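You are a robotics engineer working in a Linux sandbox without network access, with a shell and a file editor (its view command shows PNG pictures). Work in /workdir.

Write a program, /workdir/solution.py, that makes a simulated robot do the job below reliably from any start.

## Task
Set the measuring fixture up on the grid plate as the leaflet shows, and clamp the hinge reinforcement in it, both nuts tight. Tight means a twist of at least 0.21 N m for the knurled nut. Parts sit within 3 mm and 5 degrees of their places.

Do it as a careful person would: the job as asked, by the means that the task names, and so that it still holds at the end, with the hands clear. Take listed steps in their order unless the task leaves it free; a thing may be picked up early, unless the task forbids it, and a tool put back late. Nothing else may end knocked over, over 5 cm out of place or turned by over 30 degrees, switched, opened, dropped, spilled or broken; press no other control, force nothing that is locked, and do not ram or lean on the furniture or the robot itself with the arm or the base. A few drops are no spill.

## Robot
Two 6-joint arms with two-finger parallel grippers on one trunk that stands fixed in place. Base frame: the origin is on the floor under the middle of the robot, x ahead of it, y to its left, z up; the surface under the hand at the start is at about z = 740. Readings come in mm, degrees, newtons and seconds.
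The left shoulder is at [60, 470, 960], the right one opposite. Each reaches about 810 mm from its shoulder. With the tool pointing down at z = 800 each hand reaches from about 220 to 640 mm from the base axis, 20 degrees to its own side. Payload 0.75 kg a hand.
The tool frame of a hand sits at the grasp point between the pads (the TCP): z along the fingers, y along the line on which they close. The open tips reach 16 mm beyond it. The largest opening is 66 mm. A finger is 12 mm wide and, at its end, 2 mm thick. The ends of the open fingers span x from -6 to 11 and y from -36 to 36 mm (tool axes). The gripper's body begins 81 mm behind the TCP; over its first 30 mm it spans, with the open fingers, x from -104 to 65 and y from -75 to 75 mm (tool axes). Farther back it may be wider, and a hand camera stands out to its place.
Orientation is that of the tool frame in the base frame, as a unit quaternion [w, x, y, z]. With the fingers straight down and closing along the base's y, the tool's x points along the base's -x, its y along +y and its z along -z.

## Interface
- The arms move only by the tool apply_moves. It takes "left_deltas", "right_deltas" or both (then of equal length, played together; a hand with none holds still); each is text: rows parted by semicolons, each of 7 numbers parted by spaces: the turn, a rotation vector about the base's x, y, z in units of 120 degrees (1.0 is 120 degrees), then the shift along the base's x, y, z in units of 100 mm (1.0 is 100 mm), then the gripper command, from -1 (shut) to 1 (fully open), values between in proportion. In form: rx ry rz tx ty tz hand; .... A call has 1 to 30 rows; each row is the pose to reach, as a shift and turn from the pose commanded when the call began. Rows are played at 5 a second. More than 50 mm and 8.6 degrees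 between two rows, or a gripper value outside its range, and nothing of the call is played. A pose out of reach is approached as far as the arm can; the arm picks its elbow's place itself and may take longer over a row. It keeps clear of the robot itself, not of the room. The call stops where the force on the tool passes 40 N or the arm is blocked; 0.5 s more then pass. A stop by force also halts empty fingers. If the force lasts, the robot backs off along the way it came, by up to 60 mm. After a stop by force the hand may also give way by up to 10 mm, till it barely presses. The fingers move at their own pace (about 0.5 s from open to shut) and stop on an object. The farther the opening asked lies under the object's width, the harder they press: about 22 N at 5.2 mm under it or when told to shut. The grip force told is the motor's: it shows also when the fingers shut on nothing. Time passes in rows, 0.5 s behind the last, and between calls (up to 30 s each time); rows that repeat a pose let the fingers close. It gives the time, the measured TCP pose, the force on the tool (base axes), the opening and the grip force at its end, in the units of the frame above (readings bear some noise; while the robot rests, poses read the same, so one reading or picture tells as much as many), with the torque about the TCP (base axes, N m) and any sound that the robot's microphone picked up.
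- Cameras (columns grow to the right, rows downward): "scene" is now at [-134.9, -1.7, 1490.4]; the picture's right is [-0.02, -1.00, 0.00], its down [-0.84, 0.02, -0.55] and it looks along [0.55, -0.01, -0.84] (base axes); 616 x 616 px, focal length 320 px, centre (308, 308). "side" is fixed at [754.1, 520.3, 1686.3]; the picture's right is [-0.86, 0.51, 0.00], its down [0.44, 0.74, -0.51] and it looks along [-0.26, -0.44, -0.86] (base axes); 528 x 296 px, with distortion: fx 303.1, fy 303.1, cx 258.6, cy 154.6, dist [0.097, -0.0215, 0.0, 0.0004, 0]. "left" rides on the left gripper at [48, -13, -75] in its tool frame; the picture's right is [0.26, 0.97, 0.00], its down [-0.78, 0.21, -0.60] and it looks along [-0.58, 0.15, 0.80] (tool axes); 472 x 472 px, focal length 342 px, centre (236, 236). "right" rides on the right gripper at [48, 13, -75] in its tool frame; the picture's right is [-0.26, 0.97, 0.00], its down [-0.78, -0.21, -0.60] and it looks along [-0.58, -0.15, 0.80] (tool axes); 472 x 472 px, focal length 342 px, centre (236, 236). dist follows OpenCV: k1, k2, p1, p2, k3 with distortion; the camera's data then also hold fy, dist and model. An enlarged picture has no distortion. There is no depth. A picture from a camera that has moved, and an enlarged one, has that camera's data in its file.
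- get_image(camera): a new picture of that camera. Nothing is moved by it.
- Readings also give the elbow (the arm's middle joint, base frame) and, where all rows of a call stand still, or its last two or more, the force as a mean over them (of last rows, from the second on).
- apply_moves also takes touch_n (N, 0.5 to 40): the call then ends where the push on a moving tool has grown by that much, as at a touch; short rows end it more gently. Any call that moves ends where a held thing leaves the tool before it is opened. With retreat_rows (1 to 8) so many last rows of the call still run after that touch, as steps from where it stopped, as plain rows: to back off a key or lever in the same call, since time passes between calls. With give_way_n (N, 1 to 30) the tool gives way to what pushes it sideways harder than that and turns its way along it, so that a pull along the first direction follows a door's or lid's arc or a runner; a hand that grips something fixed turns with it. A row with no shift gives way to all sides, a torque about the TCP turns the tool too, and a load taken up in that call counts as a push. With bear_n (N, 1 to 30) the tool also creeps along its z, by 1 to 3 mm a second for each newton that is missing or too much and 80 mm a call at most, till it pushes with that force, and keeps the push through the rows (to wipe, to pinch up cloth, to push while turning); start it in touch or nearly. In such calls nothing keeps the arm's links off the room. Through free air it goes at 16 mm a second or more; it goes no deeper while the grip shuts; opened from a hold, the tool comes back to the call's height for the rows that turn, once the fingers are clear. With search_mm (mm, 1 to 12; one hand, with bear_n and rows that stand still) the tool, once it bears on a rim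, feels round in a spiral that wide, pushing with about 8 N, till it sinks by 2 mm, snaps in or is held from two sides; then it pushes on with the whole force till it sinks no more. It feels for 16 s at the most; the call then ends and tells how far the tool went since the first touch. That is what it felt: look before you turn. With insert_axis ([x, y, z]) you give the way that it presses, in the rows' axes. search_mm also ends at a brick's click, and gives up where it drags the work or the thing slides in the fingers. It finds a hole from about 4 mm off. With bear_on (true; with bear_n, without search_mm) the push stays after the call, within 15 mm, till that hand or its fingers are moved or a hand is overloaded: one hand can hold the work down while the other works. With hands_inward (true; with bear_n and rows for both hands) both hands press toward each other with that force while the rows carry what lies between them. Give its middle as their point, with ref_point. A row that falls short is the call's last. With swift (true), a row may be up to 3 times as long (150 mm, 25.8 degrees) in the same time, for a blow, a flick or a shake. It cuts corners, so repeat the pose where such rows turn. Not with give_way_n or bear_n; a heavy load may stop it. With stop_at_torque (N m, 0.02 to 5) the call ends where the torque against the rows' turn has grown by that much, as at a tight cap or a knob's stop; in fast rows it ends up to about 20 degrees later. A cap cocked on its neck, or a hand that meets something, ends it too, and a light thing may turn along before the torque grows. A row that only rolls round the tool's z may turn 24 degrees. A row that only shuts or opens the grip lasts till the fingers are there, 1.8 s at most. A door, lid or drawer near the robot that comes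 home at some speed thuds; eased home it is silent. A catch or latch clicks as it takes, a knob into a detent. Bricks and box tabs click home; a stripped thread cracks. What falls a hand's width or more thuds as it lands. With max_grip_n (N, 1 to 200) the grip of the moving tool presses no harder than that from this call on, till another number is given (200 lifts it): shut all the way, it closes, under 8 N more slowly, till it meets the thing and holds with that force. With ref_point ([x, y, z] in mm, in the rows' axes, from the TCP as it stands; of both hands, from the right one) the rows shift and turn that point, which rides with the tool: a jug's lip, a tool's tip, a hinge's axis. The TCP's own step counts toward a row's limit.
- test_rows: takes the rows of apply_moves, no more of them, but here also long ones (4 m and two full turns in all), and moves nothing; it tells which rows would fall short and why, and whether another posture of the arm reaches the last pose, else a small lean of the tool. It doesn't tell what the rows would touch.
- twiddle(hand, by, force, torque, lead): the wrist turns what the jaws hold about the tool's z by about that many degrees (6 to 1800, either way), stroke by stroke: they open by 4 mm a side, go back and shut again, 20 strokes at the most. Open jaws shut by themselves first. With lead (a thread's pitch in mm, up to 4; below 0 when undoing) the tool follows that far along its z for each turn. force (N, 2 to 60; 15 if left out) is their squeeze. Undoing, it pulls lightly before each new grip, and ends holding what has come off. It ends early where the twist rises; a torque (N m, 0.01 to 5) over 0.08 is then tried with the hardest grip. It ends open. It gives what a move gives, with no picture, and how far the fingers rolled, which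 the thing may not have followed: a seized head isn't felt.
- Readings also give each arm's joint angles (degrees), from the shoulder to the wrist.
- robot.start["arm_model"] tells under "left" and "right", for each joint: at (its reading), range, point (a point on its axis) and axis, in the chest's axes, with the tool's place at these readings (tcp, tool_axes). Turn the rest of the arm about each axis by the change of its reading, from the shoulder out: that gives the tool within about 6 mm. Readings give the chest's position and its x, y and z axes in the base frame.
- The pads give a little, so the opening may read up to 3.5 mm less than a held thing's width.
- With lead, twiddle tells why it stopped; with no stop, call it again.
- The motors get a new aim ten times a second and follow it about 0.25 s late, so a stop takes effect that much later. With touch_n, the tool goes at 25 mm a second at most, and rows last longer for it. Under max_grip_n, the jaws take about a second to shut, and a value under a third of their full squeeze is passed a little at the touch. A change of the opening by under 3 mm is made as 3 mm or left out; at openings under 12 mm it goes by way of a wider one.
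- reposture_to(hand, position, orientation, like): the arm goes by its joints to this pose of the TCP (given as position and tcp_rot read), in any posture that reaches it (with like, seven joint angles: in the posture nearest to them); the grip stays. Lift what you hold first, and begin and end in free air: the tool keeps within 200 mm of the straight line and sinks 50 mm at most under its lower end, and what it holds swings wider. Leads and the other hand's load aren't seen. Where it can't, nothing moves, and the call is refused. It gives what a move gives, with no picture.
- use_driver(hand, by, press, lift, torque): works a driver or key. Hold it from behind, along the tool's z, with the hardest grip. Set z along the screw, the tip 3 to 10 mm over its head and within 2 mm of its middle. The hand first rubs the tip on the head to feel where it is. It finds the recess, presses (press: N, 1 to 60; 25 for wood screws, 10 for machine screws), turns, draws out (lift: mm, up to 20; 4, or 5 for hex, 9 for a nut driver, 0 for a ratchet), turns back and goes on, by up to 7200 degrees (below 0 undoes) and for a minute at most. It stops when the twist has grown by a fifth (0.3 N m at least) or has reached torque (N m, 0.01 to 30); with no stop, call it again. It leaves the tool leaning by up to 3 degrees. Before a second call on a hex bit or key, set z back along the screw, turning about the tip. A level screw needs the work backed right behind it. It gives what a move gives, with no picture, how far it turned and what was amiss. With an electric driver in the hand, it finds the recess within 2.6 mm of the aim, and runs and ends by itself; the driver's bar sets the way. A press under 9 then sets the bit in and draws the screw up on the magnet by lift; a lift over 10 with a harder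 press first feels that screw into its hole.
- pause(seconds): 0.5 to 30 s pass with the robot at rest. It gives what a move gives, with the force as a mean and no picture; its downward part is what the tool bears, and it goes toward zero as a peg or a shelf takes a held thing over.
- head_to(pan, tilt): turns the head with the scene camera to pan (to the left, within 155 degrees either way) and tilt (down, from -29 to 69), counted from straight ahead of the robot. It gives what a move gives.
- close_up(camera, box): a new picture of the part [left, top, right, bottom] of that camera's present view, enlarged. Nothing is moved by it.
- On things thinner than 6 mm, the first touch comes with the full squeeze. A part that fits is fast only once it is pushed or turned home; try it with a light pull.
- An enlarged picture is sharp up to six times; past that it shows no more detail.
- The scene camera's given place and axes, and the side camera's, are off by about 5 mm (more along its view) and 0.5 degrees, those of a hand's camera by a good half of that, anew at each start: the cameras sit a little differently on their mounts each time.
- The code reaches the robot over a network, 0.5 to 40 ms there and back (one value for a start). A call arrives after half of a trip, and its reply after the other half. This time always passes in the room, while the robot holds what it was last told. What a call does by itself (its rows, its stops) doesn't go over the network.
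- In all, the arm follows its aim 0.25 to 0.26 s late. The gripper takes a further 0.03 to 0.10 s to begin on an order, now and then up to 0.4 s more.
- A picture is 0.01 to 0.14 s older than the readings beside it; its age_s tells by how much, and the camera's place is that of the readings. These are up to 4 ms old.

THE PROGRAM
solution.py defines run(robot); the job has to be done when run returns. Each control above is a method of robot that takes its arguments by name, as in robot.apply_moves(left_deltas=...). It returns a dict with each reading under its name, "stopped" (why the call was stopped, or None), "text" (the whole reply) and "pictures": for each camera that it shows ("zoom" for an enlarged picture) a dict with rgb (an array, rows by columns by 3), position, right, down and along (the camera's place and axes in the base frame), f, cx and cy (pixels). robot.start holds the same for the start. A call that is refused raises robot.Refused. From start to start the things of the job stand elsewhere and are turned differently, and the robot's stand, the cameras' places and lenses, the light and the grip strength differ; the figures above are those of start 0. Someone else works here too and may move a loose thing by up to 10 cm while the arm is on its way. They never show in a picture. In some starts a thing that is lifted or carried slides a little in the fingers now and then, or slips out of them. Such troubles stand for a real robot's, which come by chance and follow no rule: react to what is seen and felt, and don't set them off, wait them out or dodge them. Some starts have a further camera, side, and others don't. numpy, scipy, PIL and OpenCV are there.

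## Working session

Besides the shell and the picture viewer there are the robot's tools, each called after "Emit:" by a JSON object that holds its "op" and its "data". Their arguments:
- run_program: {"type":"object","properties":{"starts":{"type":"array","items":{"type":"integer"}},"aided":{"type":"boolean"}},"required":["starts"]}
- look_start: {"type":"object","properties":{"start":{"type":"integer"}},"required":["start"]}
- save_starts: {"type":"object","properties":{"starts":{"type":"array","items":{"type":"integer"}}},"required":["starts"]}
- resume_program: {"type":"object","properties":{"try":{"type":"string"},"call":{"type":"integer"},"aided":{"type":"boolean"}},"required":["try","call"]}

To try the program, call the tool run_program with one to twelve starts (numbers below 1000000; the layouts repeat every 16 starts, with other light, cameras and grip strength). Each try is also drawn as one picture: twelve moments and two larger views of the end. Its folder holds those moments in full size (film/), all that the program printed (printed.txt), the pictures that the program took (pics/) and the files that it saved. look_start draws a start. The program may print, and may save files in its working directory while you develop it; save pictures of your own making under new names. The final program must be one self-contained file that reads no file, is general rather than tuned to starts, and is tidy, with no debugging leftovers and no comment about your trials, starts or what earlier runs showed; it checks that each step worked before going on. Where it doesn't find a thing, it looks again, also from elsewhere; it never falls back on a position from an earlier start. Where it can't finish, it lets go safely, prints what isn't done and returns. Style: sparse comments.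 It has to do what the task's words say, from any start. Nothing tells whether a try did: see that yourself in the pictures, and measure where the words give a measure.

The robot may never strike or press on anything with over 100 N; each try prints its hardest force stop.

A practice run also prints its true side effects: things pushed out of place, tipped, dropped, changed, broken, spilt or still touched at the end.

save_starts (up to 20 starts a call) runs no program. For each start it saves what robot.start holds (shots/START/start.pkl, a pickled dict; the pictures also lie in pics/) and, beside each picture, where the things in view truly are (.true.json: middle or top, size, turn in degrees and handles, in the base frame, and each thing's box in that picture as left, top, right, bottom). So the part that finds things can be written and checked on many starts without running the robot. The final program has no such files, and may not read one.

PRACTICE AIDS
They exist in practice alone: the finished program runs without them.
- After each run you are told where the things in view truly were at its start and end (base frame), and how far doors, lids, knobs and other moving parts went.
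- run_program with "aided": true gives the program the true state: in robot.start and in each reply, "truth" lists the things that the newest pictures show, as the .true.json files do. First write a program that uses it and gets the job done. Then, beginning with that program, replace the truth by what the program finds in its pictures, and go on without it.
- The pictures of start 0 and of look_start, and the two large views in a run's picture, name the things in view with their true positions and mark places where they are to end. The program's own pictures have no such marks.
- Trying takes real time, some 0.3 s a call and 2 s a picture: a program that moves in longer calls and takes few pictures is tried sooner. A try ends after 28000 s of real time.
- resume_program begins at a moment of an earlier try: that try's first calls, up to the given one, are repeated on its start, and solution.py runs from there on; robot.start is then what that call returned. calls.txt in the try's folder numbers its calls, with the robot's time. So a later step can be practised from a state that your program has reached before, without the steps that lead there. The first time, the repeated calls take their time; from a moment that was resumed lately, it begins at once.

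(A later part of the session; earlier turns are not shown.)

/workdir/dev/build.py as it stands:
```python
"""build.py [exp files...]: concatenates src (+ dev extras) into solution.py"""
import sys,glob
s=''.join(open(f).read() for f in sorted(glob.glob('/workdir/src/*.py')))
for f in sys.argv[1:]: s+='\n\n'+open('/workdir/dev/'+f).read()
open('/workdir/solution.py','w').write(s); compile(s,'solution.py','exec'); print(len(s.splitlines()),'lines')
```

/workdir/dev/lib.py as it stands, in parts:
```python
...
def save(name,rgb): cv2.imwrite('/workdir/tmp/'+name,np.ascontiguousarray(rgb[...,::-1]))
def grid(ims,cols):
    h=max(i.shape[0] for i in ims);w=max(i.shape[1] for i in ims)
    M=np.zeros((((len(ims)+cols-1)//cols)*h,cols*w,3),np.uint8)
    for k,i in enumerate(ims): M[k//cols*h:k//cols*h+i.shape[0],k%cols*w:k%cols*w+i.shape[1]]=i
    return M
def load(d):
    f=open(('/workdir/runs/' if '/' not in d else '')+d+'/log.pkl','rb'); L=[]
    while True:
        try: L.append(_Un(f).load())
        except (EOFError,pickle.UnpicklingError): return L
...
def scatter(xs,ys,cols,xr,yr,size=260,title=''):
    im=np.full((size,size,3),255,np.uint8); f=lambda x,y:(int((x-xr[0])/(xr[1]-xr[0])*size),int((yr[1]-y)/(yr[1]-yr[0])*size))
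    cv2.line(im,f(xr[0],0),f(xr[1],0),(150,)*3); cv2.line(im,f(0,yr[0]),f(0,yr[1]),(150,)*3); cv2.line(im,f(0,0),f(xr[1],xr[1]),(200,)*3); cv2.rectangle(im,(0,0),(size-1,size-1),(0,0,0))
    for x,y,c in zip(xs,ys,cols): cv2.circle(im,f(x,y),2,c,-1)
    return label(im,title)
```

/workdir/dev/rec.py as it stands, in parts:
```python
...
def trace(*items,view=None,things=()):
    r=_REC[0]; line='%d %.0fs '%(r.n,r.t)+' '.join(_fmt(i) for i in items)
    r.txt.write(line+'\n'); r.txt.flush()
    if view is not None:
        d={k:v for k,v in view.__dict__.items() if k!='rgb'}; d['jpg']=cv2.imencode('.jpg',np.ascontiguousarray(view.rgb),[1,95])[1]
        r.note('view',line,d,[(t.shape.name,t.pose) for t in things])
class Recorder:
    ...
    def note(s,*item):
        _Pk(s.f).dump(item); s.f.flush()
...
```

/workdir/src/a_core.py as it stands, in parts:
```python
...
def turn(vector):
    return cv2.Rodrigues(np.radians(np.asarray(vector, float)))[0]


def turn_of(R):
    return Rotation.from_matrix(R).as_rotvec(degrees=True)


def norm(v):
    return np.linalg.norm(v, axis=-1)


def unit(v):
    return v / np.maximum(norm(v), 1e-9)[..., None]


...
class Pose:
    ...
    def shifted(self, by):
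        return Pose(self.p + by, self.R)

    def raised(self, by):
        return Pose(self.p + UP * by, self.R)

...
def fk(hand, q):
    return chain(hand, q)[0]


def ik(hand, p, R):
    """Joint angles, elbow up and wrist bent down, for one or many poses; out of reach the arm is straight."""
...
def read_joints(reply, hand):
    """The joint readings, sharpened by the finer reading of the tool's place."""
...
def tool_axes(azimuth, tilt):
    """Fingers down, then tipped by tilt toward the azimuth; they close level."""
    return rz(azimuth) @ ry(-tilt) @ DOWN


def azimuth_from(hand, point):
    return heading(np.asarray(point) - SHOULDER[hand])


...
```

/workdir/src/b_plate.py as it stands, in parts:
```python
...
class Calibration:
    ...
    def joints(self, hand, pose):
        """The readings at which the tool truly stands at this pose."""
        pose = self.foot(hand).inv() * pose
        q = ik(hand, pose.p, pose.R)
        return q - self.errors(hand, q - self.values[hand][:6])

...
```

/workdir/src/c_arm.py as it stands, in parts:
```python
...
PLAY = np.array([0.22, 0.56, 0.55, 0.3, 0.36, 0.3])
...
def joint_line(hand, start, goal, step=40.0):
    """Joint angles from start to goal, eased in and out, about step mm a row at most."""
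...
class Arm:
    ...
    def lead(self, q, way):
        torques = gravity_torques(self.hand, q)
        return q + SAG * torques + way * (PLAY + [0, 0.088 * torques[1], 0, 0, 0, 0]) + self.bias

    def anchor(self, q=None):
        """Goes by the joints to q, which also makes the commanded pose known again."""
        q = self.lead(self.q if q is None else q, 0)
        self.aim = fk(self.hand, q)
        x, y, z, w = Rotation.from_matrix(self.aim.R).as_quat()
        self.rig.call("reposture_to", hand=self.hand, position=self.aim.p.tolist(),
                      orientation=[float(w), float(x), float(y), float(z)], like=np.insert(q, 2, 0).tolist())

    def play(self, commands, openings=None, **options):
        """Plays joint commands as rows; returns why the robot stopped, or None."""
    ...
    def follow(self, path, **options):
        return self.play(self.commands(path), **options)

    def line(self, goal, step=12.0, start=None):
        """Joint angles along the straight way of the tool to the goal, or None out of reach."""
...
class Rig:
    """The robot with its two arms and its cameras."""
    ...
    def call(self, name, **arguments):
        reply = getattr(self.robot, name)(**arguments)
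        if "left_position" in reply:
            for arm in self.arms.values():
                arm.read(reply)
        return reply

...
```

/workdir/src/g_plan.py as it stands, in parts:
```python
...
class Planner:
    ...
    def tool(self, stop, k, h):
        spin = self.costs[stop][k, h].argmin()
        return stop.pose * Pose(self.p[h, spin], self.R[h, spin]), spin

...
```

View /workdir/start0/pics/000_scene.png

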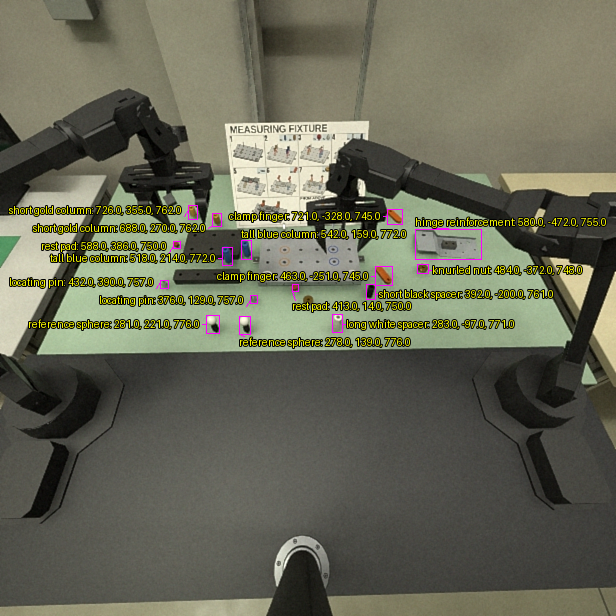

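```bash
cd /workdir && cat runs/008_start0/trace.txt | cut -c1-190 | sed -n 1,75p; cat dev/x9.py dev/a9.py
```

```text
57 90s found 17 ()
57 90s missing ()
60 90s ===== gold column 1.20 ((left 35)) [-3.1 0.00 38.8] 22
62 111s hover gold column [0.07 0.5 0.8] 0.81
68 118s grasp 1.55 [-1.4 1.5 -1.2] 20.90 22.30 [-0.6 -0.09 0.03]
71 121s in hand 0.83 [2.4 1.5 2.0] [0.2 -0.8 -0.1] y 0.02 [0.08 0.06 0.1 0.6 0.3 0.8]
73 125s in hand 0.83 [0.7 0.01 1.0] [0.03 -0.1 -0.02] y 0.02 [0.09 0.07 0.1 0.6 0.3 0.8]
74 125s sight None
81 133s enter 0.58 [-0.2 0.6 8.9] 0.21 None
82 134s home [0.6 -0.08 0.3] 0.32
83 134s in hand 0.65 [0.1 -0.00 -0.2] [-0.04 -0.4 0.03] y 0.01 [0.09 0.08 0.2 0.6 0.3 0.8]
83 134s home [0.6 -0.05 0.4] 0.67
86 138s hover gold column [0.6 -0.5 -0.3] 0.85
90 142s ===== gold column 0.92 ((left 30)) [-2.3 0.00 34.5] 22
92 147s hover gold column [0.2 0.2 0.5] 0.69
97 153s grasp 0.68 [0.5 0.6 0.5] 20.50 22.20 [-1.0 0.2 -0.1]
100 156s in hand 0.83 [0.3 0.7 -0.05] [-0.03 -0.5 0.02] y 0.03 [0.08 0.06 0.1 0.5 0.3 0.9]
102 159s in hand 0.81 [0.02 0.02 -0.01] [0.03 -0.1 -0.02] y 0.04 [0.08 0.06 0.1 0.5 0.3 0.9]
103 159s sight (6 [-0.07 0.1 0.02])
108 165s enter 0.38 [1.2 -0.5 12.3] 0.68 None
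111 169s enter 0.12 [1.8 -1.1 12.1] 0.69 None
118 177s enter 3.38 [0.5 -0.5 8.5] 0.51 None
119 178s home [1.4 -0.5 0.8] 0.53
120 178s in hand 0.61 [-0.05 -0.03 -0.2] [-0.6 3.3 0.3] y 0.01 [0.08 0.06 0.1 0.6 0.3 0.8]
120 178s home [-0.01 0.3 1.0] 2.87
123 182s hover gold column [0.3 0.2 -0.7] 0.82
127 186s ===== blue column 4.67 ((left 20) (right 20)) [1.3 0.00 53.7] 22
129 192s hover blue column [0.5 -0.1 -0.4] 0.87
134 198s grasp 0.78 [0.7 0.08 -0.1] 20.90 22.40 [0.05 -0.1 -0.2]
137 200s in hand 0.82 [0.8 0.2 -1.0] [0.08 -0.5 -0.03] y 0.04 [0.2 0.07 0.2 0.4 0.3 0.9]
139 204s in hand 0.80 [0.4 0.04 2.4] [-0.4 0.3 0.1] y 0.08 [0.2 0.08 0.2 0.4 0.3 0.9]
140 204s sight (6 [0.00 0.05 0.08])
147 212s enter 2.08 [-0.6 0.6 5.9] 0.17 None
148 213s home [0.2 0.2 0.2] 0.07
149 213s in hand 0.77 [0.07 -0.03 -0.1] [-0.01 -0.4 0.00] y 0.06 [0.2 0.09 0.3 0.4 0.4 0.9]
149 213s home [0.4 0.1 0.2] 0.33
152 216s hover blue column [0.5 -0.8 -0.7] 0.89
156 222s ===== blue column 0.33 ((right 20)) [1.3 0.00 39.2] 22
158 227s hover blue column [0.8 0.6 -0.06] 0.84
164 234s grasp 0.53 [-0.4 -0.5 -0.4] 20.90 21.70 [-0.1 0.4 -0.2]
167 237s in hand 0.83 [0.7 -0.6 -0.6] [-1.0 0.2 0.4] y -0.07 [0.09 0.06 0.1 0.4 0.2 0.9]
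169 239s in hand 0.84 [0.01 -0.07 0.02] [-0.2 0.03 0.08] y -0.13 [0.09 0.07 0.1 0.4 0.2 0.9]
170 239s sight None
172 242s enter 0.43 [-0.4 -0.2 6.6] 0.13 None
173 243s home [0.4 0.5 0.1] 0.05
174 243s in hand 0.74 [0.02 0.01 -0.06] [0.1 0.03 -0.04] y -0.12 [0.09 0.07 0.1 0.4 0.3 0.9]
174 243s home [0.4 0.4 0.2] 0.11
177 247s hover blue column [0.3 0.3 0.08] 0.83
181 251s ===== blue column 3.78 ((left 45)) [-7.4 0.00 61.0] 22
183 256s hover blue column [-0.3 0.3 0.6] 0.77
189 264s grasp 0.23 [-0.3 0.08 -0.1] 20.90 22.00 [-0.3 -0.06 -0.2]
192 266s in hand 0.79 [0.1 0.1 0.5] [0.2 0.3 -0.2] y -0.04 [0.1 0.1 0.1 0.7 0.3 0.7]
194 273s in hand 0.81 [0.8 0.09 2.2] [-0.3 -1.0 0.3] y 0.06 [0.2 0.1 0.2 0.7 0.4 0.7]
195 273s sight None
199 278s enter 0.41 [-0.9 -2.3 4.2] 0.59 None
200 279s home [1.6 1.9 0.5] 0.72
201 279s in hand 0.72 [0.2 -0.04 -0.4] [-0.3 1.7 0.3] y 0.01 [0.2 0.1 0.2 0.7 0.3 0.7]
201 279s home [0.3 0.2 0.5] 1.22
204 282s hover blue column [0.7 -1.0 -0.6] 0.88
208 288s ===== rest pad 2.89 ((left 35)) [-3.1 0.00 29.6] 18
210 292s hover rest pad [0.4 0.2 0.3] 0.85
216 300s grasp 2.63 [-2.4 2.0 -0.4] 16.60 22.00 [-0.4 0.4 -0.1]
219 302s in hand 0.91 [-0.4 1.8 -0.9] [-0.8 -0.09 0.6] y -0.16 [0.1 0.09 0.3 0.6 0.3 0.8]
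220 306s STOP stopped in row 11 (left hand): the held thing left the tool; the commanded pose is now the measured one
220 306s Traceback (most recent call last):
  File "solution.py", line 1779, in run
    w.pick(leg); w.place(leg)
                 ~~~~~~~^^^^^
  File "solution.py", line 1691, in place
    self.cell.go(arm, arm.joints(self.holding_at(goal.raised(stop.depth + 14))), self.load, [self.part])
    ~~~~~~~~~~~~^^^^^^^^^^^^^^^^^^^^^^^^^^^^^^^^^^^^^^^^^^^^^^^^^^^^^^^^^^^^^^^^^^^^^^^^^^^^^^^^^^^^^^^^
  File "solution.py", line 1498, in go
    raise Trouble("the %s arm was stopped on its way" % arm.hand)
<run_path>.Trouble: the left arm was stopped on its way

def run(robot):
    robot=Recorder(robot); rig=Rig(robot); arm=rig.arms['left']
    p=np.array((520,130,900.)); q0=ik('left',p,tool_axes(azimuth_from('left',p),30)); arm.anchor(q0)
    d=rz(azimuth_from('left',p))[:,1]
    def step(v,rows=1,**o):
        a=arm.tool; rig.call('apply_moves',left_deltas=';'.join('0 0 0 %f %f %f 1'%tuple(v/100*(k+1)/rows) for k in range(rows)),**o); return (arm.tool.p-a.p)@rz(azimuth_from('left',p))
    for size,rows,o in ((0,1,{}),(.04,1,{}),(.15,1,{}),(.4,1,{}),(1,1,{}),(2.5,1,{}),(1,8,{}),(1,1,dict(touch_n=30)),(4,8,{})):
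        arm.anchor(q0); step(-d*10,2); step(d*8,4); t=robot.t
        X=np.array([step(d*size,rows,**o) for _ in range(10)]); print(size,rows,o,'mean',X.mean(0),'std',X.std(0),'%.1f'%((robot.t-t)/10),X[:,1].round(1))
from lib import *
ims=[]
for r,d in enumerate(('009_start0','009_start1')):
    S=[l for l in load(d) if l[0]=='step']
    way=np.array([s[4] for s in S]); over=np.array([s[5] for s in S]); ch=np.array([s[6] for s in S]); rows=np.array([s[2] for s in S]); tilt=np.array([s[1] for s in S]); back=np.array([s[3] for s in S])
    print(d,'idle rms',[round(float(np.sqrt(np.mean(ch[way[:,j]==0,j]**2))),3) for j in range(6)],S[0][7],S[-1][7])
    for j in range(6):
        m=way[:,j]!=0
        ims.append(scatter(over[m,j],(ch*way)[m,j],[((255,0,0) if w>0 else (0,0,255)) if not(b and x==1) else (0,200,0) for w,b,x in zip(way[m,j],back[m],rows[m])],(-.4,.6),(-.15,.85),title='j%d'%(j+1)))
save('a.png',grid(ims,6))
```

```bash
cd /workdir && cat > dev/x10.py <<'EOF'
def run(robot):
    robot=Recorder(robot); rig=Rig(robot); arm=rig.arms['left']
    p=np.array((520,130,900.)); q0=ik('left',p,tool_axes(azimuth_from('left',p)+20,30)); arm.anchor(q0)
    c0=arm.lead(q0,0); amp=PLAY+[0,.5,0,0,0,0]+.6
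    ts=np.r_[np.arange(0,1,.05),np.arange(1,-1,-.05),np.arange(-1,1,.05)]
    for t in ts:
        c=c0+amp*t; arm.play([c]); robot.note('ramp',c-c0,arm.q-q0)
    rng=np.random.default_rng(1)
    for rows in (1,2,4,8):
        for k in range(22):
            way=rng.choice([-1,1],6); size=rng.uniform(0,.5,6); before=arm.q; c1=arm.lead(before+way*size,way); e0=c-arm.lead(before,0)
            arm.play([c+(c1-c)*(i+1)/rows for i in range(rows)]); c=c1
            robot.note('step',rows,way,size,arm.q-before,e0)
EOF
python3 dev/build.py rec.py x10.py
```

```text
1773 lines
```

Emit:
{"op": "run_program", "data": {"starts": [0]}}

```text
start 0: the program ran to its end; ended at 190 s after 189 calls; force stops 0; side effects: none; picture: runs/011_start0/film.png
truly, at the start (base frame, mm): short gold column middle [726.0, 355.0, 762.0], turned 174.0 degrees; locating pin middle [376.0, 129.0, 757.0], turned -74.0 degrees; short gold column middle [688.0, 270.0, 762.0], turned 30.0 degrees; rest pad middle [588.0, 386.0, 750.0], turned 179.0 degrees; tall blue column middle [542.0, 159.0, 772.0], turned -159.0 degrees; locating pin middle [432.0, 390.0, 757.0], turned -25.0 degrees; tall blue column middle [518.0, 214.0, 772.0], turned -121.0 degrees; rest pad middle [413.0, 14.0, 750.0], turned 127.0 degrees; reference sphere middle [281.0, 221.0, 776.0], turned -102.0 degrees; reference sphere middle [278.0, 139.0, 776.0], turned -32.0 degrees; hinge reinforcement middle [580.0, -472.0, 755.0], turned 84.0 degrees; short black spacer middle [392.0, -200.0, 761.0], turned -140.0 degrees; clamp finger middle [463.0, -251.0, 745.0], turned 115.0 degrees; long white spacer middle [283.0, -97.0, 771.0], turned -120.0 degrees; clamp finger middle [721.0, -328.0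, 745.0], turned -61.0 degrees; knurled nut middle [484.0, -372.0, 748.0], turned 100.0 degrees
truly, at the end (base frame, mm): short gold column middle [726.0, 355.0, 762.0], turned 174.0 degrees; locating pin middle [376.0, 129.0, 757.0], turned -74.0 degrees; short gold column middle [688.0, 270.0, 762.0], turned 30.0 degrees; rest pad middle [588.0, 386.0, 750.0], turned 179.0 degrees; tall blue column middle [542.0, 159.0, 772.0], turned -159.0 degrees; locating pin middle [432.0, 390.0, 757.0], turned -25.0 degrees; tall blue column middle [518.0, 214.0, 772.0], turned -121.0 degrees; rest pad middle [413.0, 14.0, 750.0], turned 127.0 degrees; reference sphere middle [281.0, 221.0, 776.0], turned -102.0 degrees; reference sphere middle [278.0, 139.0, 776.0], turned -32.0 degrees; hinge reinforcement middle [580.0, -472.0, 755.0], turned 84.0 degrees; short black spacer middle [392.0, -200.0, 761.0], turned -140.0 degrees; clamp finger middle [463.0, -251.0, 745.0], turned 115.0 degrees; long white spacer middle [283.0, -97.0, 771.0], turned -120.0 degrees; clamp finger middle [721.0, -328.0, 745.0], turned -61.0 degrees; knurled nut middle [484.0, -372.0, 748.0], turned 100.0 degrees
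```

```bash
cd /workdir/dev && cat > a10.py <<'EOF'
from lib import *
L=load('011_start0'); R=[l for l in L if l[0]=='ramp']; S=[l for l in L if l[0]=='step']
c=np.array([r[1] for r in R]); q=np.array([r[2] for r in R]); ims=[]
for j in range(6): ims.append(scatter(c[:,j],q[:,j],[(255,0,0)]*20+[(0,0,255)]*40+[(0,160,0)]*40,(-1.7,1.7),(-1,1),title='j%d'%(j+1),size=230))
for rows in (1,4,8):
  s=[x for x in S if x[1]==rows]
  for j in range(6): ims.append(scatter([x[3][j] for x in s],[x[4][j]*x[2][j] for x in s],[(255,0,0) if x[2][j]*x[5][j]>0 else (0,0,255) for x in s],(-.1,.7),(-.1,.7),title='rows %d j%d'%(rows,j+1),size=230))
save('a.png',grid(ims,6))
EOF
python3 a10.py
```

```text
(no output)
```

View /workdir/tmp/a.png

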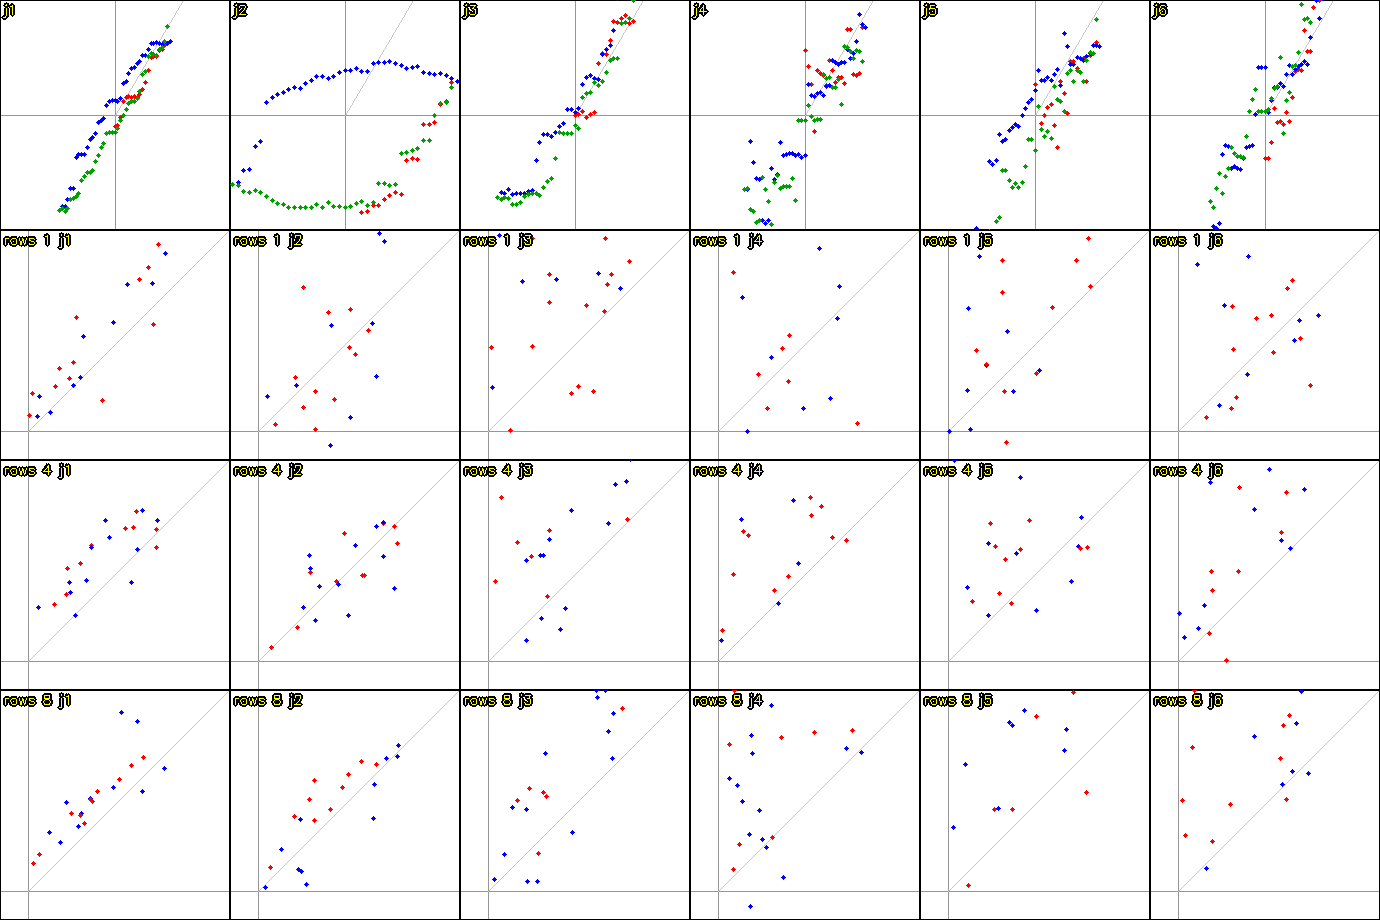

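```bash
cd /workdir && cat > dev/x10.py <<'EOF'
def run(robot):
    robot=Recorder(robot); rig=Rig(robot); arm=rig.arms['left']
    p=np.array((520,130,900.)); q0=ik('left',p,tool_axes(azimuth_from('left',p)+20,30))
    c0=arm.lead(q0,0)
    def test(name,cs,**o):
        arm.anchor(q0); arm.play([c0]*3)
        for c in cs: arm.play([c0+c],**o); robot.note('ramp',name,c,arm.q-q0)
    E=np.eye(6); up=np.arange(1,31)[:,None]
    test('zero',up*0*E[0])
    test('j5',up*.05*E[4])
    test('j6',up*.05*E[5])
    test('j1',up*.03*E[0])
    test('j5 tiny',up*.005*E[4])
    test('j5 stop',np.minimum(up,10)*.12*E[4])
    test('j3',up*.05*E[2])
    test('j5 touch',up*.05*E[4],touch_n=35)
EOF
python3 dev/build.py rec.py x10.py
cat > dev/a10.py <<'EOF'
from lib import *
L=load(sys.argv[1]); R=[l for l in L if l[0]=='ramp']; ims=[]
C=[(255,0,0),(0,160,0),(0,0,255),(255,150,0),(200,0,200),(0,180,180)]
for name in dict.fromkeys(r[1] for r in R):
    q=np.array([r[3] for r in R if r[1]==name]); q-=q[0]; n=len(q)
    ims.append(scatter(np.tile(np.arange(n),6),q.T.ravel(),[c for c in C for _ in range(n)],(-1,n),(-.6,1.5),title=name,size=300))
save('a.png',grid(ims,4))
EOF
```

```text
1776 lines
```

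Emit:
{"op": "run_program", "data": {"starts": [0]}}

```text
start 0: the program ran to its end; ended at 193 s after 256 calls; force stops 0; side effects: none; picture: runs/012_start0/film.png
truly, at the start (base frame, mm): short gold column middle [726.0, 355.0, 762.0], turned 174.0 degrees; locating pin middle [376.0, 129.0, 757.0], turned -74.0 degrees; short gold column middle [688.0, 270.0, 762.0], turned 30.0 degrees; rest pad middle [588.0, 386.0, 750.0], turned 179.0 degrees; tall blue column middle [542.0, 159.0, 772.0], turned -159.0 degrees; locating pin middle [432.0, 390.0, 757.0], turned -25.0 degrees; tall blue column middle [518.0, 214.0, 772.0], turned -121.0 degrees; rest pad middle [413.0, 14.0, 750.0], turned 127.0 degrees; reference sphere middle [281.0, 221.0, 776.0], turned -102.0 degrees; reference sphere middle [278.0, 139.0, 776.0], turned -32.0 degrees; hinge reinforcement middle [580.0, -472.0, 755.0], turned 84.0 degrees; short black spacer middle [392.0, -200.0, 761.0], turned -140.0 degrees; clamp finger middle [463.0, -251.0, 745.0], turned 115.0 degrees; long white spacer middle [283.0, -97.0, 771.0], turned -120.0 degrees; clamp finger middle [721.0, -328.0, 745.0], turned -61.0 degrees; knurled nut middle [484.0, -372.0, 748.0], turned 100.0 degrees
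truly, at the end (base frame, mm): short gold column middle [726.0, 355.0, 762.0], turned 174.0 degrees; locating pin middle [376.0, 129.0, 757.0], turned -74.0 degrees; short gold column middle [688.0, 270.0, 762.0], turned 30.0 degrees; rest pad middle [588.0, 386.0, 750.0], turned 179.0 degrees; tall blue column middle [542.0, 159.0, 772.0], turned -159.0 degrees; locating pin middle [432.0, 390.0, 757.0], turned -25.0 degrees; tall blue column middle [518.0, 214.0, 772.0], turned -121.0 degrees; rest pad middle [413.0, 14.0, 750.0], turned 127.0 degrees; reference sphere middle [281.0, 221.0, 776.0], turned -102.0 degrees; reference sphere middle [278.0, 139.0, 776.0], turned -32.0 degrees; hinge reinforcement middle [580.0, -472.0, 755.0], turned 84.0 degrees; short black spacer middle [392.0, -200.0, 761.0], turned -140.0 degrees; clamp finger middle [463.0, -251.0, 745.0], turned 115.0 degrees; long white spacer middle [283.0, -97.0, 771.0], turned -120.0 degrees; clamp finger middle [721.0, -328.0, 745.0], turned -61.0 degrees; knurled nut middle [484.0, -372.0, 748.0], turned 100.0 degrees
```

```bash
cd /workdir/dev && python3 a10.py 012_start0
```

```text
(no output)
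```

View /workdir/tmp/a.png

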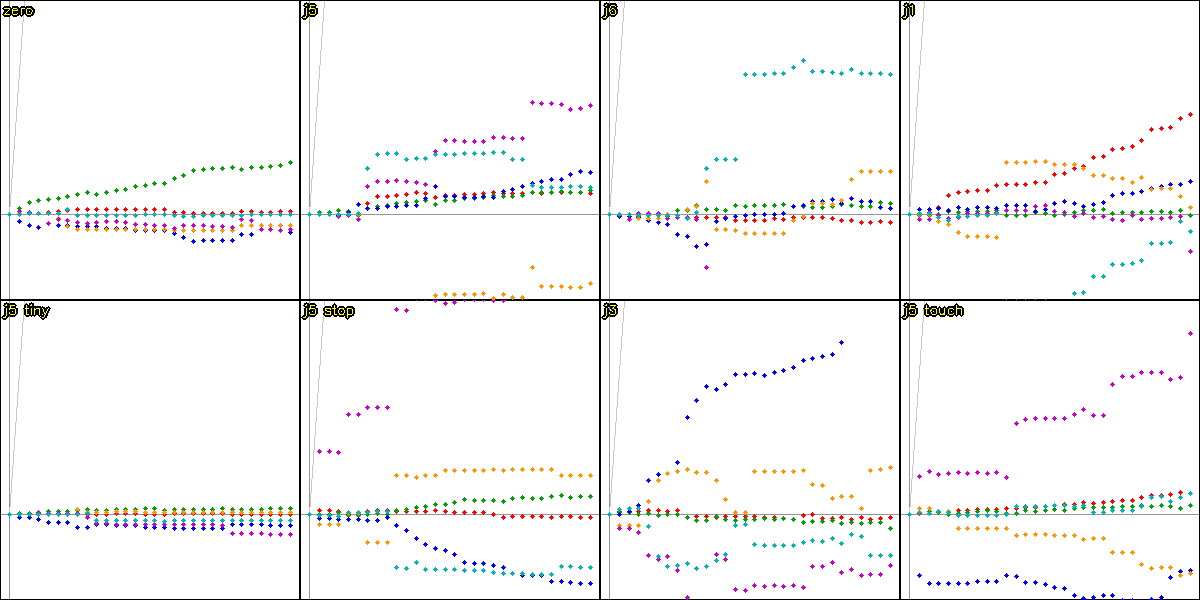

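```bash
cd /workdir/dev && cat > a11.py <<'EOF'
from lib import *
L=load('012_start0'); R=[l for l in L if l[0]=='ramp' and l[1]=='j5']
p=np.array((520,130,900.)); q0=ik('left',p,tool_axes(azimuth_from('left',p)+20,30)); print(q0)
prev=None
for r in R[3:26]:
    a=fk('left',q0+r[3])
    if prev is not None and abs(r[3]-pq).max()>.06: print(r[2][4],r[3]-pq,a.p-prev.p)
    prev,pq=a,r[3]
L=[l for l in load('010_start2') if l[0]=='apply_moves']
Q=np.array([read_joints(l[2],'left') for l in L]); D=np.diff(Q,axis=0).reshape(-1,6)
for k in range(9): print(k,D[12*k+1:12*k+11].std(0),abs(D[12*k+1:12*k+11]).max(0))
print(L[20][2]['text'])
EOF
python3 a11.py
```

```text
[ 40.56  30.29  82.46 -18.16  40.9   35.09]
0.35000000000000003 [ 0.09  0.05 -0.02 -0.66  0.23  0.31] [ 0.19  0.85 -0.26]
0.4 [ 0.04  0.02 -0.   -0.12  0.03  0.1 ] [-0.13 -0.1  -0.11]
0.7000000000000001 [-0.03 -0.03  0.08  0.22  0.23  0.03] [-0.9   0.73 -0.69]
0.75 [ 0.01  0.03 -0.07  0.01  0.08 -0.  ] [ 0.02 -0.11  0.03]
1.2000000000000002 [ 0.01  0.02  0.02  0.21  0.25 -0.18] [-0.94  0.37 -0.85]
1.25 [-0.01 -0.    0.01 -0.14 -0.01 -0.02] [0.21 0.28 0.01]
0 [0.01 0.01 0.02 0.01 0.02 0.01] [0.01 0.03 0.05 0.02 0.04 0.04]
1 [0.02 0.01 0.01 0.02 0.01 0.05] [0.08 0.02 0.01 0.06 0.01 0.16]
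2 [0.03 0.01 0.01 0.03 0.01 0.05] [0.08 0.04 0.05 0.09 0.03 0.11]
3 [0.06 0.01 0.01 0.05 0.02 0.09] [0.17 0.03 0.04 0.13 0.05 0.21]
4 [0.1  0.02 0.01 0.09 0.01 0.15] [0.29 0.03 0.02 0.21 0.02 0.41]
5 [0.06 0.02 0.03 0.04 0.02 0.09] [0.41 0.04 0.07 0.3  0.05 0.66]
6 [0.05 0.02 0.03 0.06 0.02 0.1 ] [0.2  0.04 0.05 0.19 0.04 0.36]
7 [0.07 0.01 0.01 0.07 0.01 0.12] [0.22 0.02 0.03 0.19 0.04 0.32]
8 [0.07 0.01 0.04 0.06 0.05 0.13] [0.61 0.05 0.09 0.52 0.16 0.98]
t: 20.2
left_position: [519.6, 128.0, 908.2]
left_tcp_rot: [0.253, 0.301, 0.916, -0.083]
left_wrist_force: [-2.1, 1.4, 2.4]
left_mean force: [-1.89, 0.53, 2.31]
left_moment: [0.19, 0.17, 0.01]
left_finger_gap: 65.9
left_grasp_force: 0.1
left_joint angles: [36.7, 28.1, 0.0, 84.7, -0.3, 36.3, 0.5]
left_elbow: [215.0, 354.1, 1195.9]
right_position: [351.6, -37.9, 994.2]
right_tcp_rot: [-0.003, -0.002, 1.0, -0.007]
right_wrist_force: [0.5, 0.7, 0.0]
right_mean force: [0.06, 0.31, 0.38]
right_moment: [0.07, 0.08, 0.01]
right_finger_gap: 65.9
right_grasp_force: 0.0
right_joint angles: [56.0, 36.2, 0.0, 48.6, -0.1, 96.0, 55.7]
right_elbow: [185.9, -283.0, 1167.1]
left joints allow a turn about the tool's z of: [170.0, -170.0]
chest position: [-0.1, 0.0, 960.1]
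chest axes: [[1.0, 0.0, 0.0], [0.0, 1.0, 0.0], [0.0, 0.0, 1.0]]
head pan, tilt: [4.1, 46.0]
```

```bash
cd /workdir && cat > dev/x10.py <<'EOF'
def run(robot):
    robot=Recorder(robot); rig=Rig(robot); arm=rig.arms['left']
    p=np.array((520,130,900.)); q0=ik('left',p,tool_axes(azimuth_from('left',p)+20,30))
    c0=arm.lead(q0,0)
    def test(name,v,n=24):
        arm.anchor(q0); arm.play([c0]*3); v=np.array(v,float); aim=arm.aim
        for k in range(n):
            rig.call('apply_moves',left_deltas=' '.join('%.6f'%x for x in np.r_[v[3:]/120,v[:3]/100,1]))
            aim=Pose(aim.p+v[:3],turn(v[3:])@aim.R)
            robot.note('ramp',name,ik('left',aim.p,aim.R)-c0,arm.q-q0)
    test('x',[.3,0,0,0,0,0]); test('y',[0,.3,0,0,0,0]); test('z',[0,0,-.3,0,0,0]); test('xy 1',[.7,.7,0,0,0,0])
    test('rx',[0,0,0,.06,0,0]); test('ry',[0,0,0,0,.06,0]); test('rz',[0,0,0,0,0,.06]); test('z+',[0,0,.5,0,0,0])
EOF
python3 dev/build.py rec.py x10.py
cat > dev/a10.py <<'EOF'
from lib import *
L=load(sys.argv[1]); R=[l for l in L if l[0]=='ramp']; ims=[]
C=[(255,0,0),(0,160,0),(0,0,255),(255,150,0),(200,0,200),(0,180,180)]
for name in dict.fromkeys(r[1] for r in R):
    q=np.array([r[3] for r in R if r[1]==name]); c=np.array([r[2] for r in R if r[1]==name]); q-=q[0]; n=len(q); m=max(1.2,abs(c).max())
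    im=scatter(np.tile(np.arange(n),6),q.T.ravel(),[c for c in C for _ in range(n)],(-1,n),(-m,m),title=name+' %.1f'%m,size=300)
    for j in range(6): cv2.line(im,(0,150),(300,int(150-150*c[-1,j]/m)),C[j],1)
    ims.append(im)
save('a.png',grid(ims,4))
EOF
```

```text
1772 lines
```

Emit:
{"op": "run_program", "data": {"starts": [0]}}

```text
start 0: the program ran to its end; ended at 157 s after 208 calls; force stops 0; side effects: none; picture: runs/013_start0/film.png
truly, at the start (base frame, mm): short gold column middle [726.0, 355.0, 762.0], turned 174.0 degrees; locating pin middle [376.0, 129.0, 757.0], turned -74.0 degrees; short gold column middle [688.0, 270.0, 762.0], turned 30.0 degrees; rest pad middle [588.0, 386.0, 750.0], turned 179.0 degrees; tall blue column middle [542.0, 159.0, 772.0], turned -159.0 degrees; locating pin middle [432.0, 390.0, 757.0], turned -25.0 degrees; tall blue column middle [518.0, 214.0, 772.0], turned -121.0 degrees; rest pad middle [413.0, 14.0, 750.0], turned 127.0 degrees; reference sphere middle [281.0, 221.0, 776.0], turned -102.0 degrees; reference sphere middle [278.0, 139.0, 776.0], turned -32.0 degrees; hinge reinforcement middle [580.0, -472.0, 755.0], turned 84.0 degrees; short black spacer middle [392.0, -200.0, 761.0], turned -140.0 degrees; clamp finger middle [463.0, -251.0, 745.0], turned 115.0 degrees; long white spacer middle [283.0, -97.0, 771.0], turned -120.0 degrees; clamp finger middle [721.0, -328.0, 745.0], turned -61.0 degrees; knurled nut middle [484.0, -372.0, 748.0], turned 100.0 degrees
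truly, at the end (base frame, mm): short gold column middle [726.0, 355.0, 762.0], turned 174.0 degrees; locating pin middle [376.0, 129.0, 757.0], turned -74.0 degrees; short gold column middle [688.0, 270.0, 762.0], turned 30.0 degrees; rest pad middle [588.0, 386.0, 750.0], turned 179.0 degrees; tall blue column middle [542.0, 159.0, 772.0], turned -159.0 degrees; locating pin middle [432.0, 390.0, 757.0], turned -25.0 degrees; tall blue column middle [518.0, 214.0, 772.0], turned -121.0 degrees; rest pad middle [413.0, 14.0, 750.0], turned 127.0 degrees; reference sphere middle [281.0, 221.0, 776.0], turned -102.0 degrees; reference sphere middle [278.0, 139.0, 776.0], turned -32.0 degrees; hinge reinforcement middle [580.0, -472.0, 755.0], turned 84.0 degrees; short black spacer middle [392.0, -200.0, 761.0], turned -140.0 degrees; clamp finger middle [463.0, -251.0, 745.0], turned 115.0 degrees; long white spacer middle [283.0, -97.0, 771.0], turned -120.0 degrees; clamp finger middle [721.0, -328.0, 745.0], turned -61.0 degrees; knurled nut middle [484.0, -372.0, 748.0], turned 100.0 degrees
```

```bash
cd /workdir/dev && python3 a10.py 013_start0
```

```text
(no output)
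```

View /workdir/tmp/a.png

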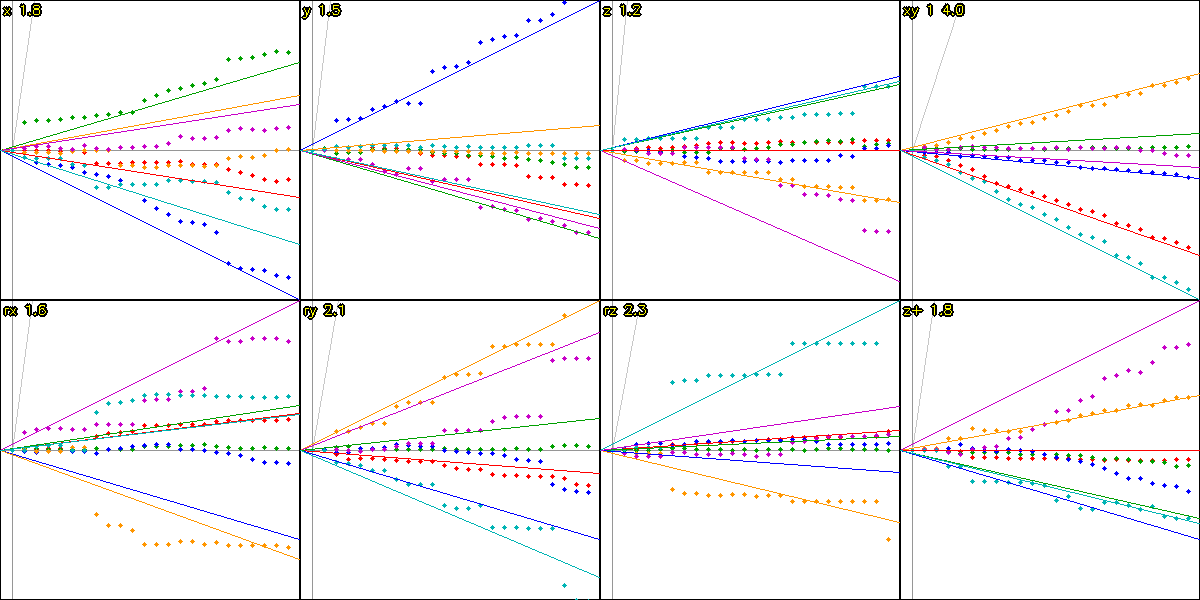

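```bash
cd /workdir && cat > dev/x10.py <<'EOF'
def run(robot):
    robot=Recorder(robot); rig=Rig(robot); arm=rig.arms['left']; rng=np.random.default_rng(3)
    def shift(v,rows):
        rig.call('apply_moves',left_deltas=';'.join('0 0 0 %f %f %f 1'%tuple(v/100*min(1,(k+1)/rows)) for k in range(rows))); arm.aim=arm.aim.shifted(v)
    arm.anchor(ik('left',np.array((520,130,960.)),tool_axes(-30,30)))
    for n in range(36):
        p=np.array((520,100,900.))+rng.uniform(-1,1,3)*[60,70,10]; goal=Pose(p,tool_axes(azimuth_from('left',p)+rng.uniform(-30,30),rng.uniform(20,40)))
        if arm.joints(goal) is None or arm.joints(goal)[2]<50: continue
        arm.follow(joint_line('left',arm.q,arm.joints(goal.raised(20))))
        path=arm.line(goal,6); arm.follow(path+path[-1:])
        mode=n%3; E=[]; last=np.zeros(3); gain=1
        for k in range(7):
            e=goal.p-arm.tool.p; E.append(e)
            if norm(e[:2])<.35 and abs(e[2])<1.5: break
            e=e*[1,1,.5]
            if mode==0: v=e
            elif mode==1: v=unit(e)*max(norm(e),1.05)
            else:
                gain=min(gain*1.6,3) if e@last>.6*last@last else 1 if k==0 else .8; v=e*gain
            last=e; shift(v,1)
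        trace(mode,[round(float(norm(e[:2])),1) for e in E],E[0],norm(turn_of(goal.R@arm.tool.R.T)))
EOF
python3 dev/build.py rec.py x10.py
```

```text
1781 lines
```

Emit:
{"op": "run_program", "data": {"starts": [0]}}

```text
start 0: the program ran to its end; ended at 269 s after 291 calls; force stops 0; side effects: none; picture: runs/014_start0/film.png
truly, at the start (base frame, mm): short gold column middle [726.0, 355.0, 762.0], turned 174.0 degrees; locating pin middle [376.0, 129.0, 757.0], turned -74.0 degrees; short gold column middle [688.0, 270.0, 762.0], turned 30.0 degrees; rest pad middle [588.0, 386.0, 750.0], turned 179.0 degrees; tall blue column middle [542.0, 159.0, 772.0], turned -159.0 degrees; locating pin middle [432.0, 390.0, 757.0], turned -25.0 degrees; tall blue column middle [518.0, 214.0, 772.0], turned -121.0 degrees; rest pad middle [413.0, 14.0, 750.0], turned 127.0 degrees; reference sphere middle [281.0, 221.0, 776.0], turned -102.0 degrees; reference sphere middle [278.0, 139.0, 776.0], turned -32.0 degrees; hinge reinforcement middle [580.0, -472.0, 755.0], turned 84.0 degrees; short black spacer middle [392.0, -200.0, 761.0], turned -140.0 degrees; clamp finger middle [463.0, -251.0, 745.0], turned 115.0 degrees; long white spacer middle [283.0, -97.0, 771.0], turned -120.0 degrees; clamp finger middle [721.0, -328.0, 745.0], turned -61.0 degrees; knurled nut middle [484.0, -372.0, 748.0], turned 100.0 degrees
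truly, at the end (base frame, mm): short gold column middle [726.0, 355.0, 762.0], turned 174.0 degrees; locating pin middle [376.0, 129.0, 757.0], turned -74.0 degrees; short gold column middle [688.0, 270.0, 762.0], turned 30.0 degrees; rest pad middle [588.0, 386.0, 750.0], turned 179.0 degrees; tall blue column middle [542.0, 159.0, 772.0], turned -159.0 degrees; locating pin middle [432.0, 390.0, 757.0], turned -25.0 degrees; tall blue column middle [518.0, 214.0, 772.0], turned -121.0 degrees; rest pad middle [413.0, 14.0, 750.0], turned 127.0 degrees; reference sphere middle [281.0, 221.0, 776.0], turned -102.0 degrees; reference sphere middle [278.0, 139.0, 776.0], turned -32.0 degrees; hinge reinforcement middle [580.0, -472.0, 755.0], turned 84.0 degrees; short black spacer middle [392.0, -200.0, 761.0], turned -140.0 degrees; clamp finger middle [463.0, -251.0, 745.0], turned 115.0 degrees; long white spacer middle [283.0, -97.0, 771.0], turned -120.0 degrees; clamp finger middle [721.0, -328.0, 745.0], turned -61.0 degrees; knurled nut middle [484.0, -372.0, 748.0], turned 100.0 degrees
```

```bash
cd /workdir && cut -d' ' -f3- runs/014_start0/trace.txt | sort -s -k1,1 | sed 's/0 / /g'
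```

```text
 (1.2 1.3 0.9 0.5 0.1 0.3 0.50) [-1. -0.6 0.1] 0.35
 (1.0 1.0 0.7 0.6 1.1 0.7 1.00) [-0.9 -0.4 -0.6] 0.42
 (1.7 0.8 0.8 1.2 1.3 1.1 1.30) [-1.2 -1.2 0.4] 0.33
 (0.7 0.9 0.8 1.2 1.0 0.7 1.00) [0.4 -0.5 0.5] 0.85
 (0.7 1.2 1.3 1.7 1.5 1.9 1.30) [-0.4 -0.5 -0.4] 0.59
 (0.5 0.9 1.0 1.0 0.9 1.1 0.90) [0.5 -0.1 -0.06] 0.77
 (0.9 1.0 0.7 0.6 0.6 1.0 0.60) [-0.7 -0.6 1.2] 0.38
 (1.3 1.5 0.9 1.0 1.1 0.5 0.70) [1.3 -0.01 0.2] 0.73
 (2.3 2.2 0.7 1.1 0.4 0.5 0.70) [1.8 1.4 -0.07] 0.44
 (1.5 1.6 1.2 0.9 1.2 1.4 1.10) [1. 1.1 0.2] 0.44
 (2.5 1.9 0.3 0.5 0.7 0.4 0.50) [1.9 1.6 0.6] 0.64
1 (0.9 1.0 0.9 0.10) [0.6 0.7 -0.6] 0.29
1 (0.8 1.1 1.1 0.6 0.5 0.4 0.40) [0.7 -0.4 0.4] 0.65
1 (1.2 0.8 1.3 1.5 0.4 0.4 0.10) [-1.1 0.5 -0.4] 0.54
1 (1.0 1.1 1.2 1.0 0.6 0.8 0.40) [-0.6 -0.8 -0.1] 0.58
1 (2.3 1.7 1.3 1.6 1.2 0.7 0.50) [-1. -2.1 1.1] 0.46
1 (2.2 1.6 1.5 0.2 0.2 0.6 0.60) [-0.6 -2.1 0.4] 0.46
1 (0.8 0.9 1.0 1.5 1.0 0.7 0.50) [-0.8 -0.3 0.9] 0.23
1 (1.5 2.0 0.7 0.6 0.9 0.8 0.90) [1. 1.1 -0.09] 0.53
1 (1.0 1.5 1.5 0.9 0.4 0.5 0.50) [-0.2 -0.9 0.4] 0.68
1 (0.9 1.4 1.3 1.1 0.5 0.20) [0.9 -0.07 0.8] 0.58
1 (1.1 1.4 1.4 0.9 1.2 0.6 0.50) [0.9 0.7 1.1] 0.64
1 (0.8 1.2 1.3 1.4 1.5 0.30) [0.3 0.8 1.4] 0.50
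2 (1.0 1.0 0.4 0.4 0.6 1.3 1.10) [0.6 0.8 0.4] 0.32
2 (1.8 1.6 1.0 1.0 1.2 1.0 1.10) [0.9 1.6 -1.3] 0.65
2 (0.8 1.0 0.7 1.3 1.9 1.8 1.10) [0.2 0.8 -0.5] 0.67
2 (0.9 1.1 0.8 0.8 0.9 1.0 0.70) [-0.09 -0.9 -0.2] 0.74
2 (0.6 0.7 0.7 1.1 1.2 2.2 1.90) [0.1 0.6 -0.3] 0.55
2 (0.7 0.7 1.3 1.7 1.7 1.7 4.10) [0.7 0.1 0.7] 1.23
2 (0.4 0.9 0.9 0.7 1.7 1.8 1.80) [0.3 -0.2 0.9] 0.46
2 (0.6 1.0 1.5 0.9 1.0 1.3 1.10) [0.5 0.3 0.9] 0.35
2 (0.4 0.6 0.9 0.4 0.5 0.7 0.70) [0.4 -0.05 0.00] 0.86
2 (1.5 1.6 1.7 2.6 2.5 1.2 1.30) [-0.2 -1.5 0.2] 1.22
2 (0.30) [0.07 0.3 0.1] 0.24
```

```bash
cd /workdir && cat > dev/x10.py <<'EOF'
def run(robot):
    robot=Recorder(robot); rig=Rig(robot); arm=rig.arms['left']
    p=np.array((520,130,900.)); q0=ik('left',p,tool_axes(azimuth_from('left',p)+20,30)); arm.anchor(q0)
    def to(q):
        aim=fk('left',q); x,y,z,w=Rotation.from_matrix(aim.R).as_quat()
        rig.call("reposture_to",hand='left',position=aim.p.tolist(),orientation=[float(w),float(x),float(y),float(z)],like=np.insert(q,2,0).tolist())
    c0=arm.lead(q0,0); amp=PLAY+[0,.5,0,0,0,0]+.6; t0=robot.t
    ts=np.r_[np.arange(0,1,.1),np.arange(1,-1,-.1),np.arange(-1,1,.1)]
    for t in ts:
        c=c0+amp*t; to(c); robot.note('ramp',c-c0,arm.q-q0)
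    print((robot.t-t0)/len(ts),robot.reply['text'][:300])
    rng=np.random.default_rng(1)
    for k in range(50):
        way=rng.choice([-1,1],6); size=rng.uniform(0,.5,6); before=arm.q; c1=arm.lead(before+way*size,way); e0=c-arm.lead(before,0)
        to(c1); c=c1
        robot.note('step',1,way,size,arm.q-before,e0)
EOF
python3 dev/build.py rec.py x10.py
cd dev; cat > a10.py <<'EOF'
from lib import *
L=load(sys.argv[1]); R=[l for l in L if l[0]=='ramp']; S=[l for l in L if l[0]=='step']
c=np.array([r[1] for r in R]); q=np.array([r[2] for r in R]); ims=[]
for j in range(6): ims.append(scatter(c[:,j],q[:,j],[(255,0,0)]*10+[(0,0,255)]*20+[(0,160,0)]*20,(-1.7,1.7),(-1.7,1.7),title='j%d'%(j+1),size=230))
for rows in (1,):
  s=[x for x in S if x[1]==rows]
  for j in range(6): ims.append(scatter([x[3][j] for x in s],[x[4][j]*x[2][j] for x in s],[(255,0,0) if x[2][j]>0 else (0,0,255) for x in s],(-.1,.9),(-.1,.9),title='rows %d j%d'%(rows,j+1),size=230))
save('a.png',grid(ims,6))
EOF
```

```text
1776 lines
```

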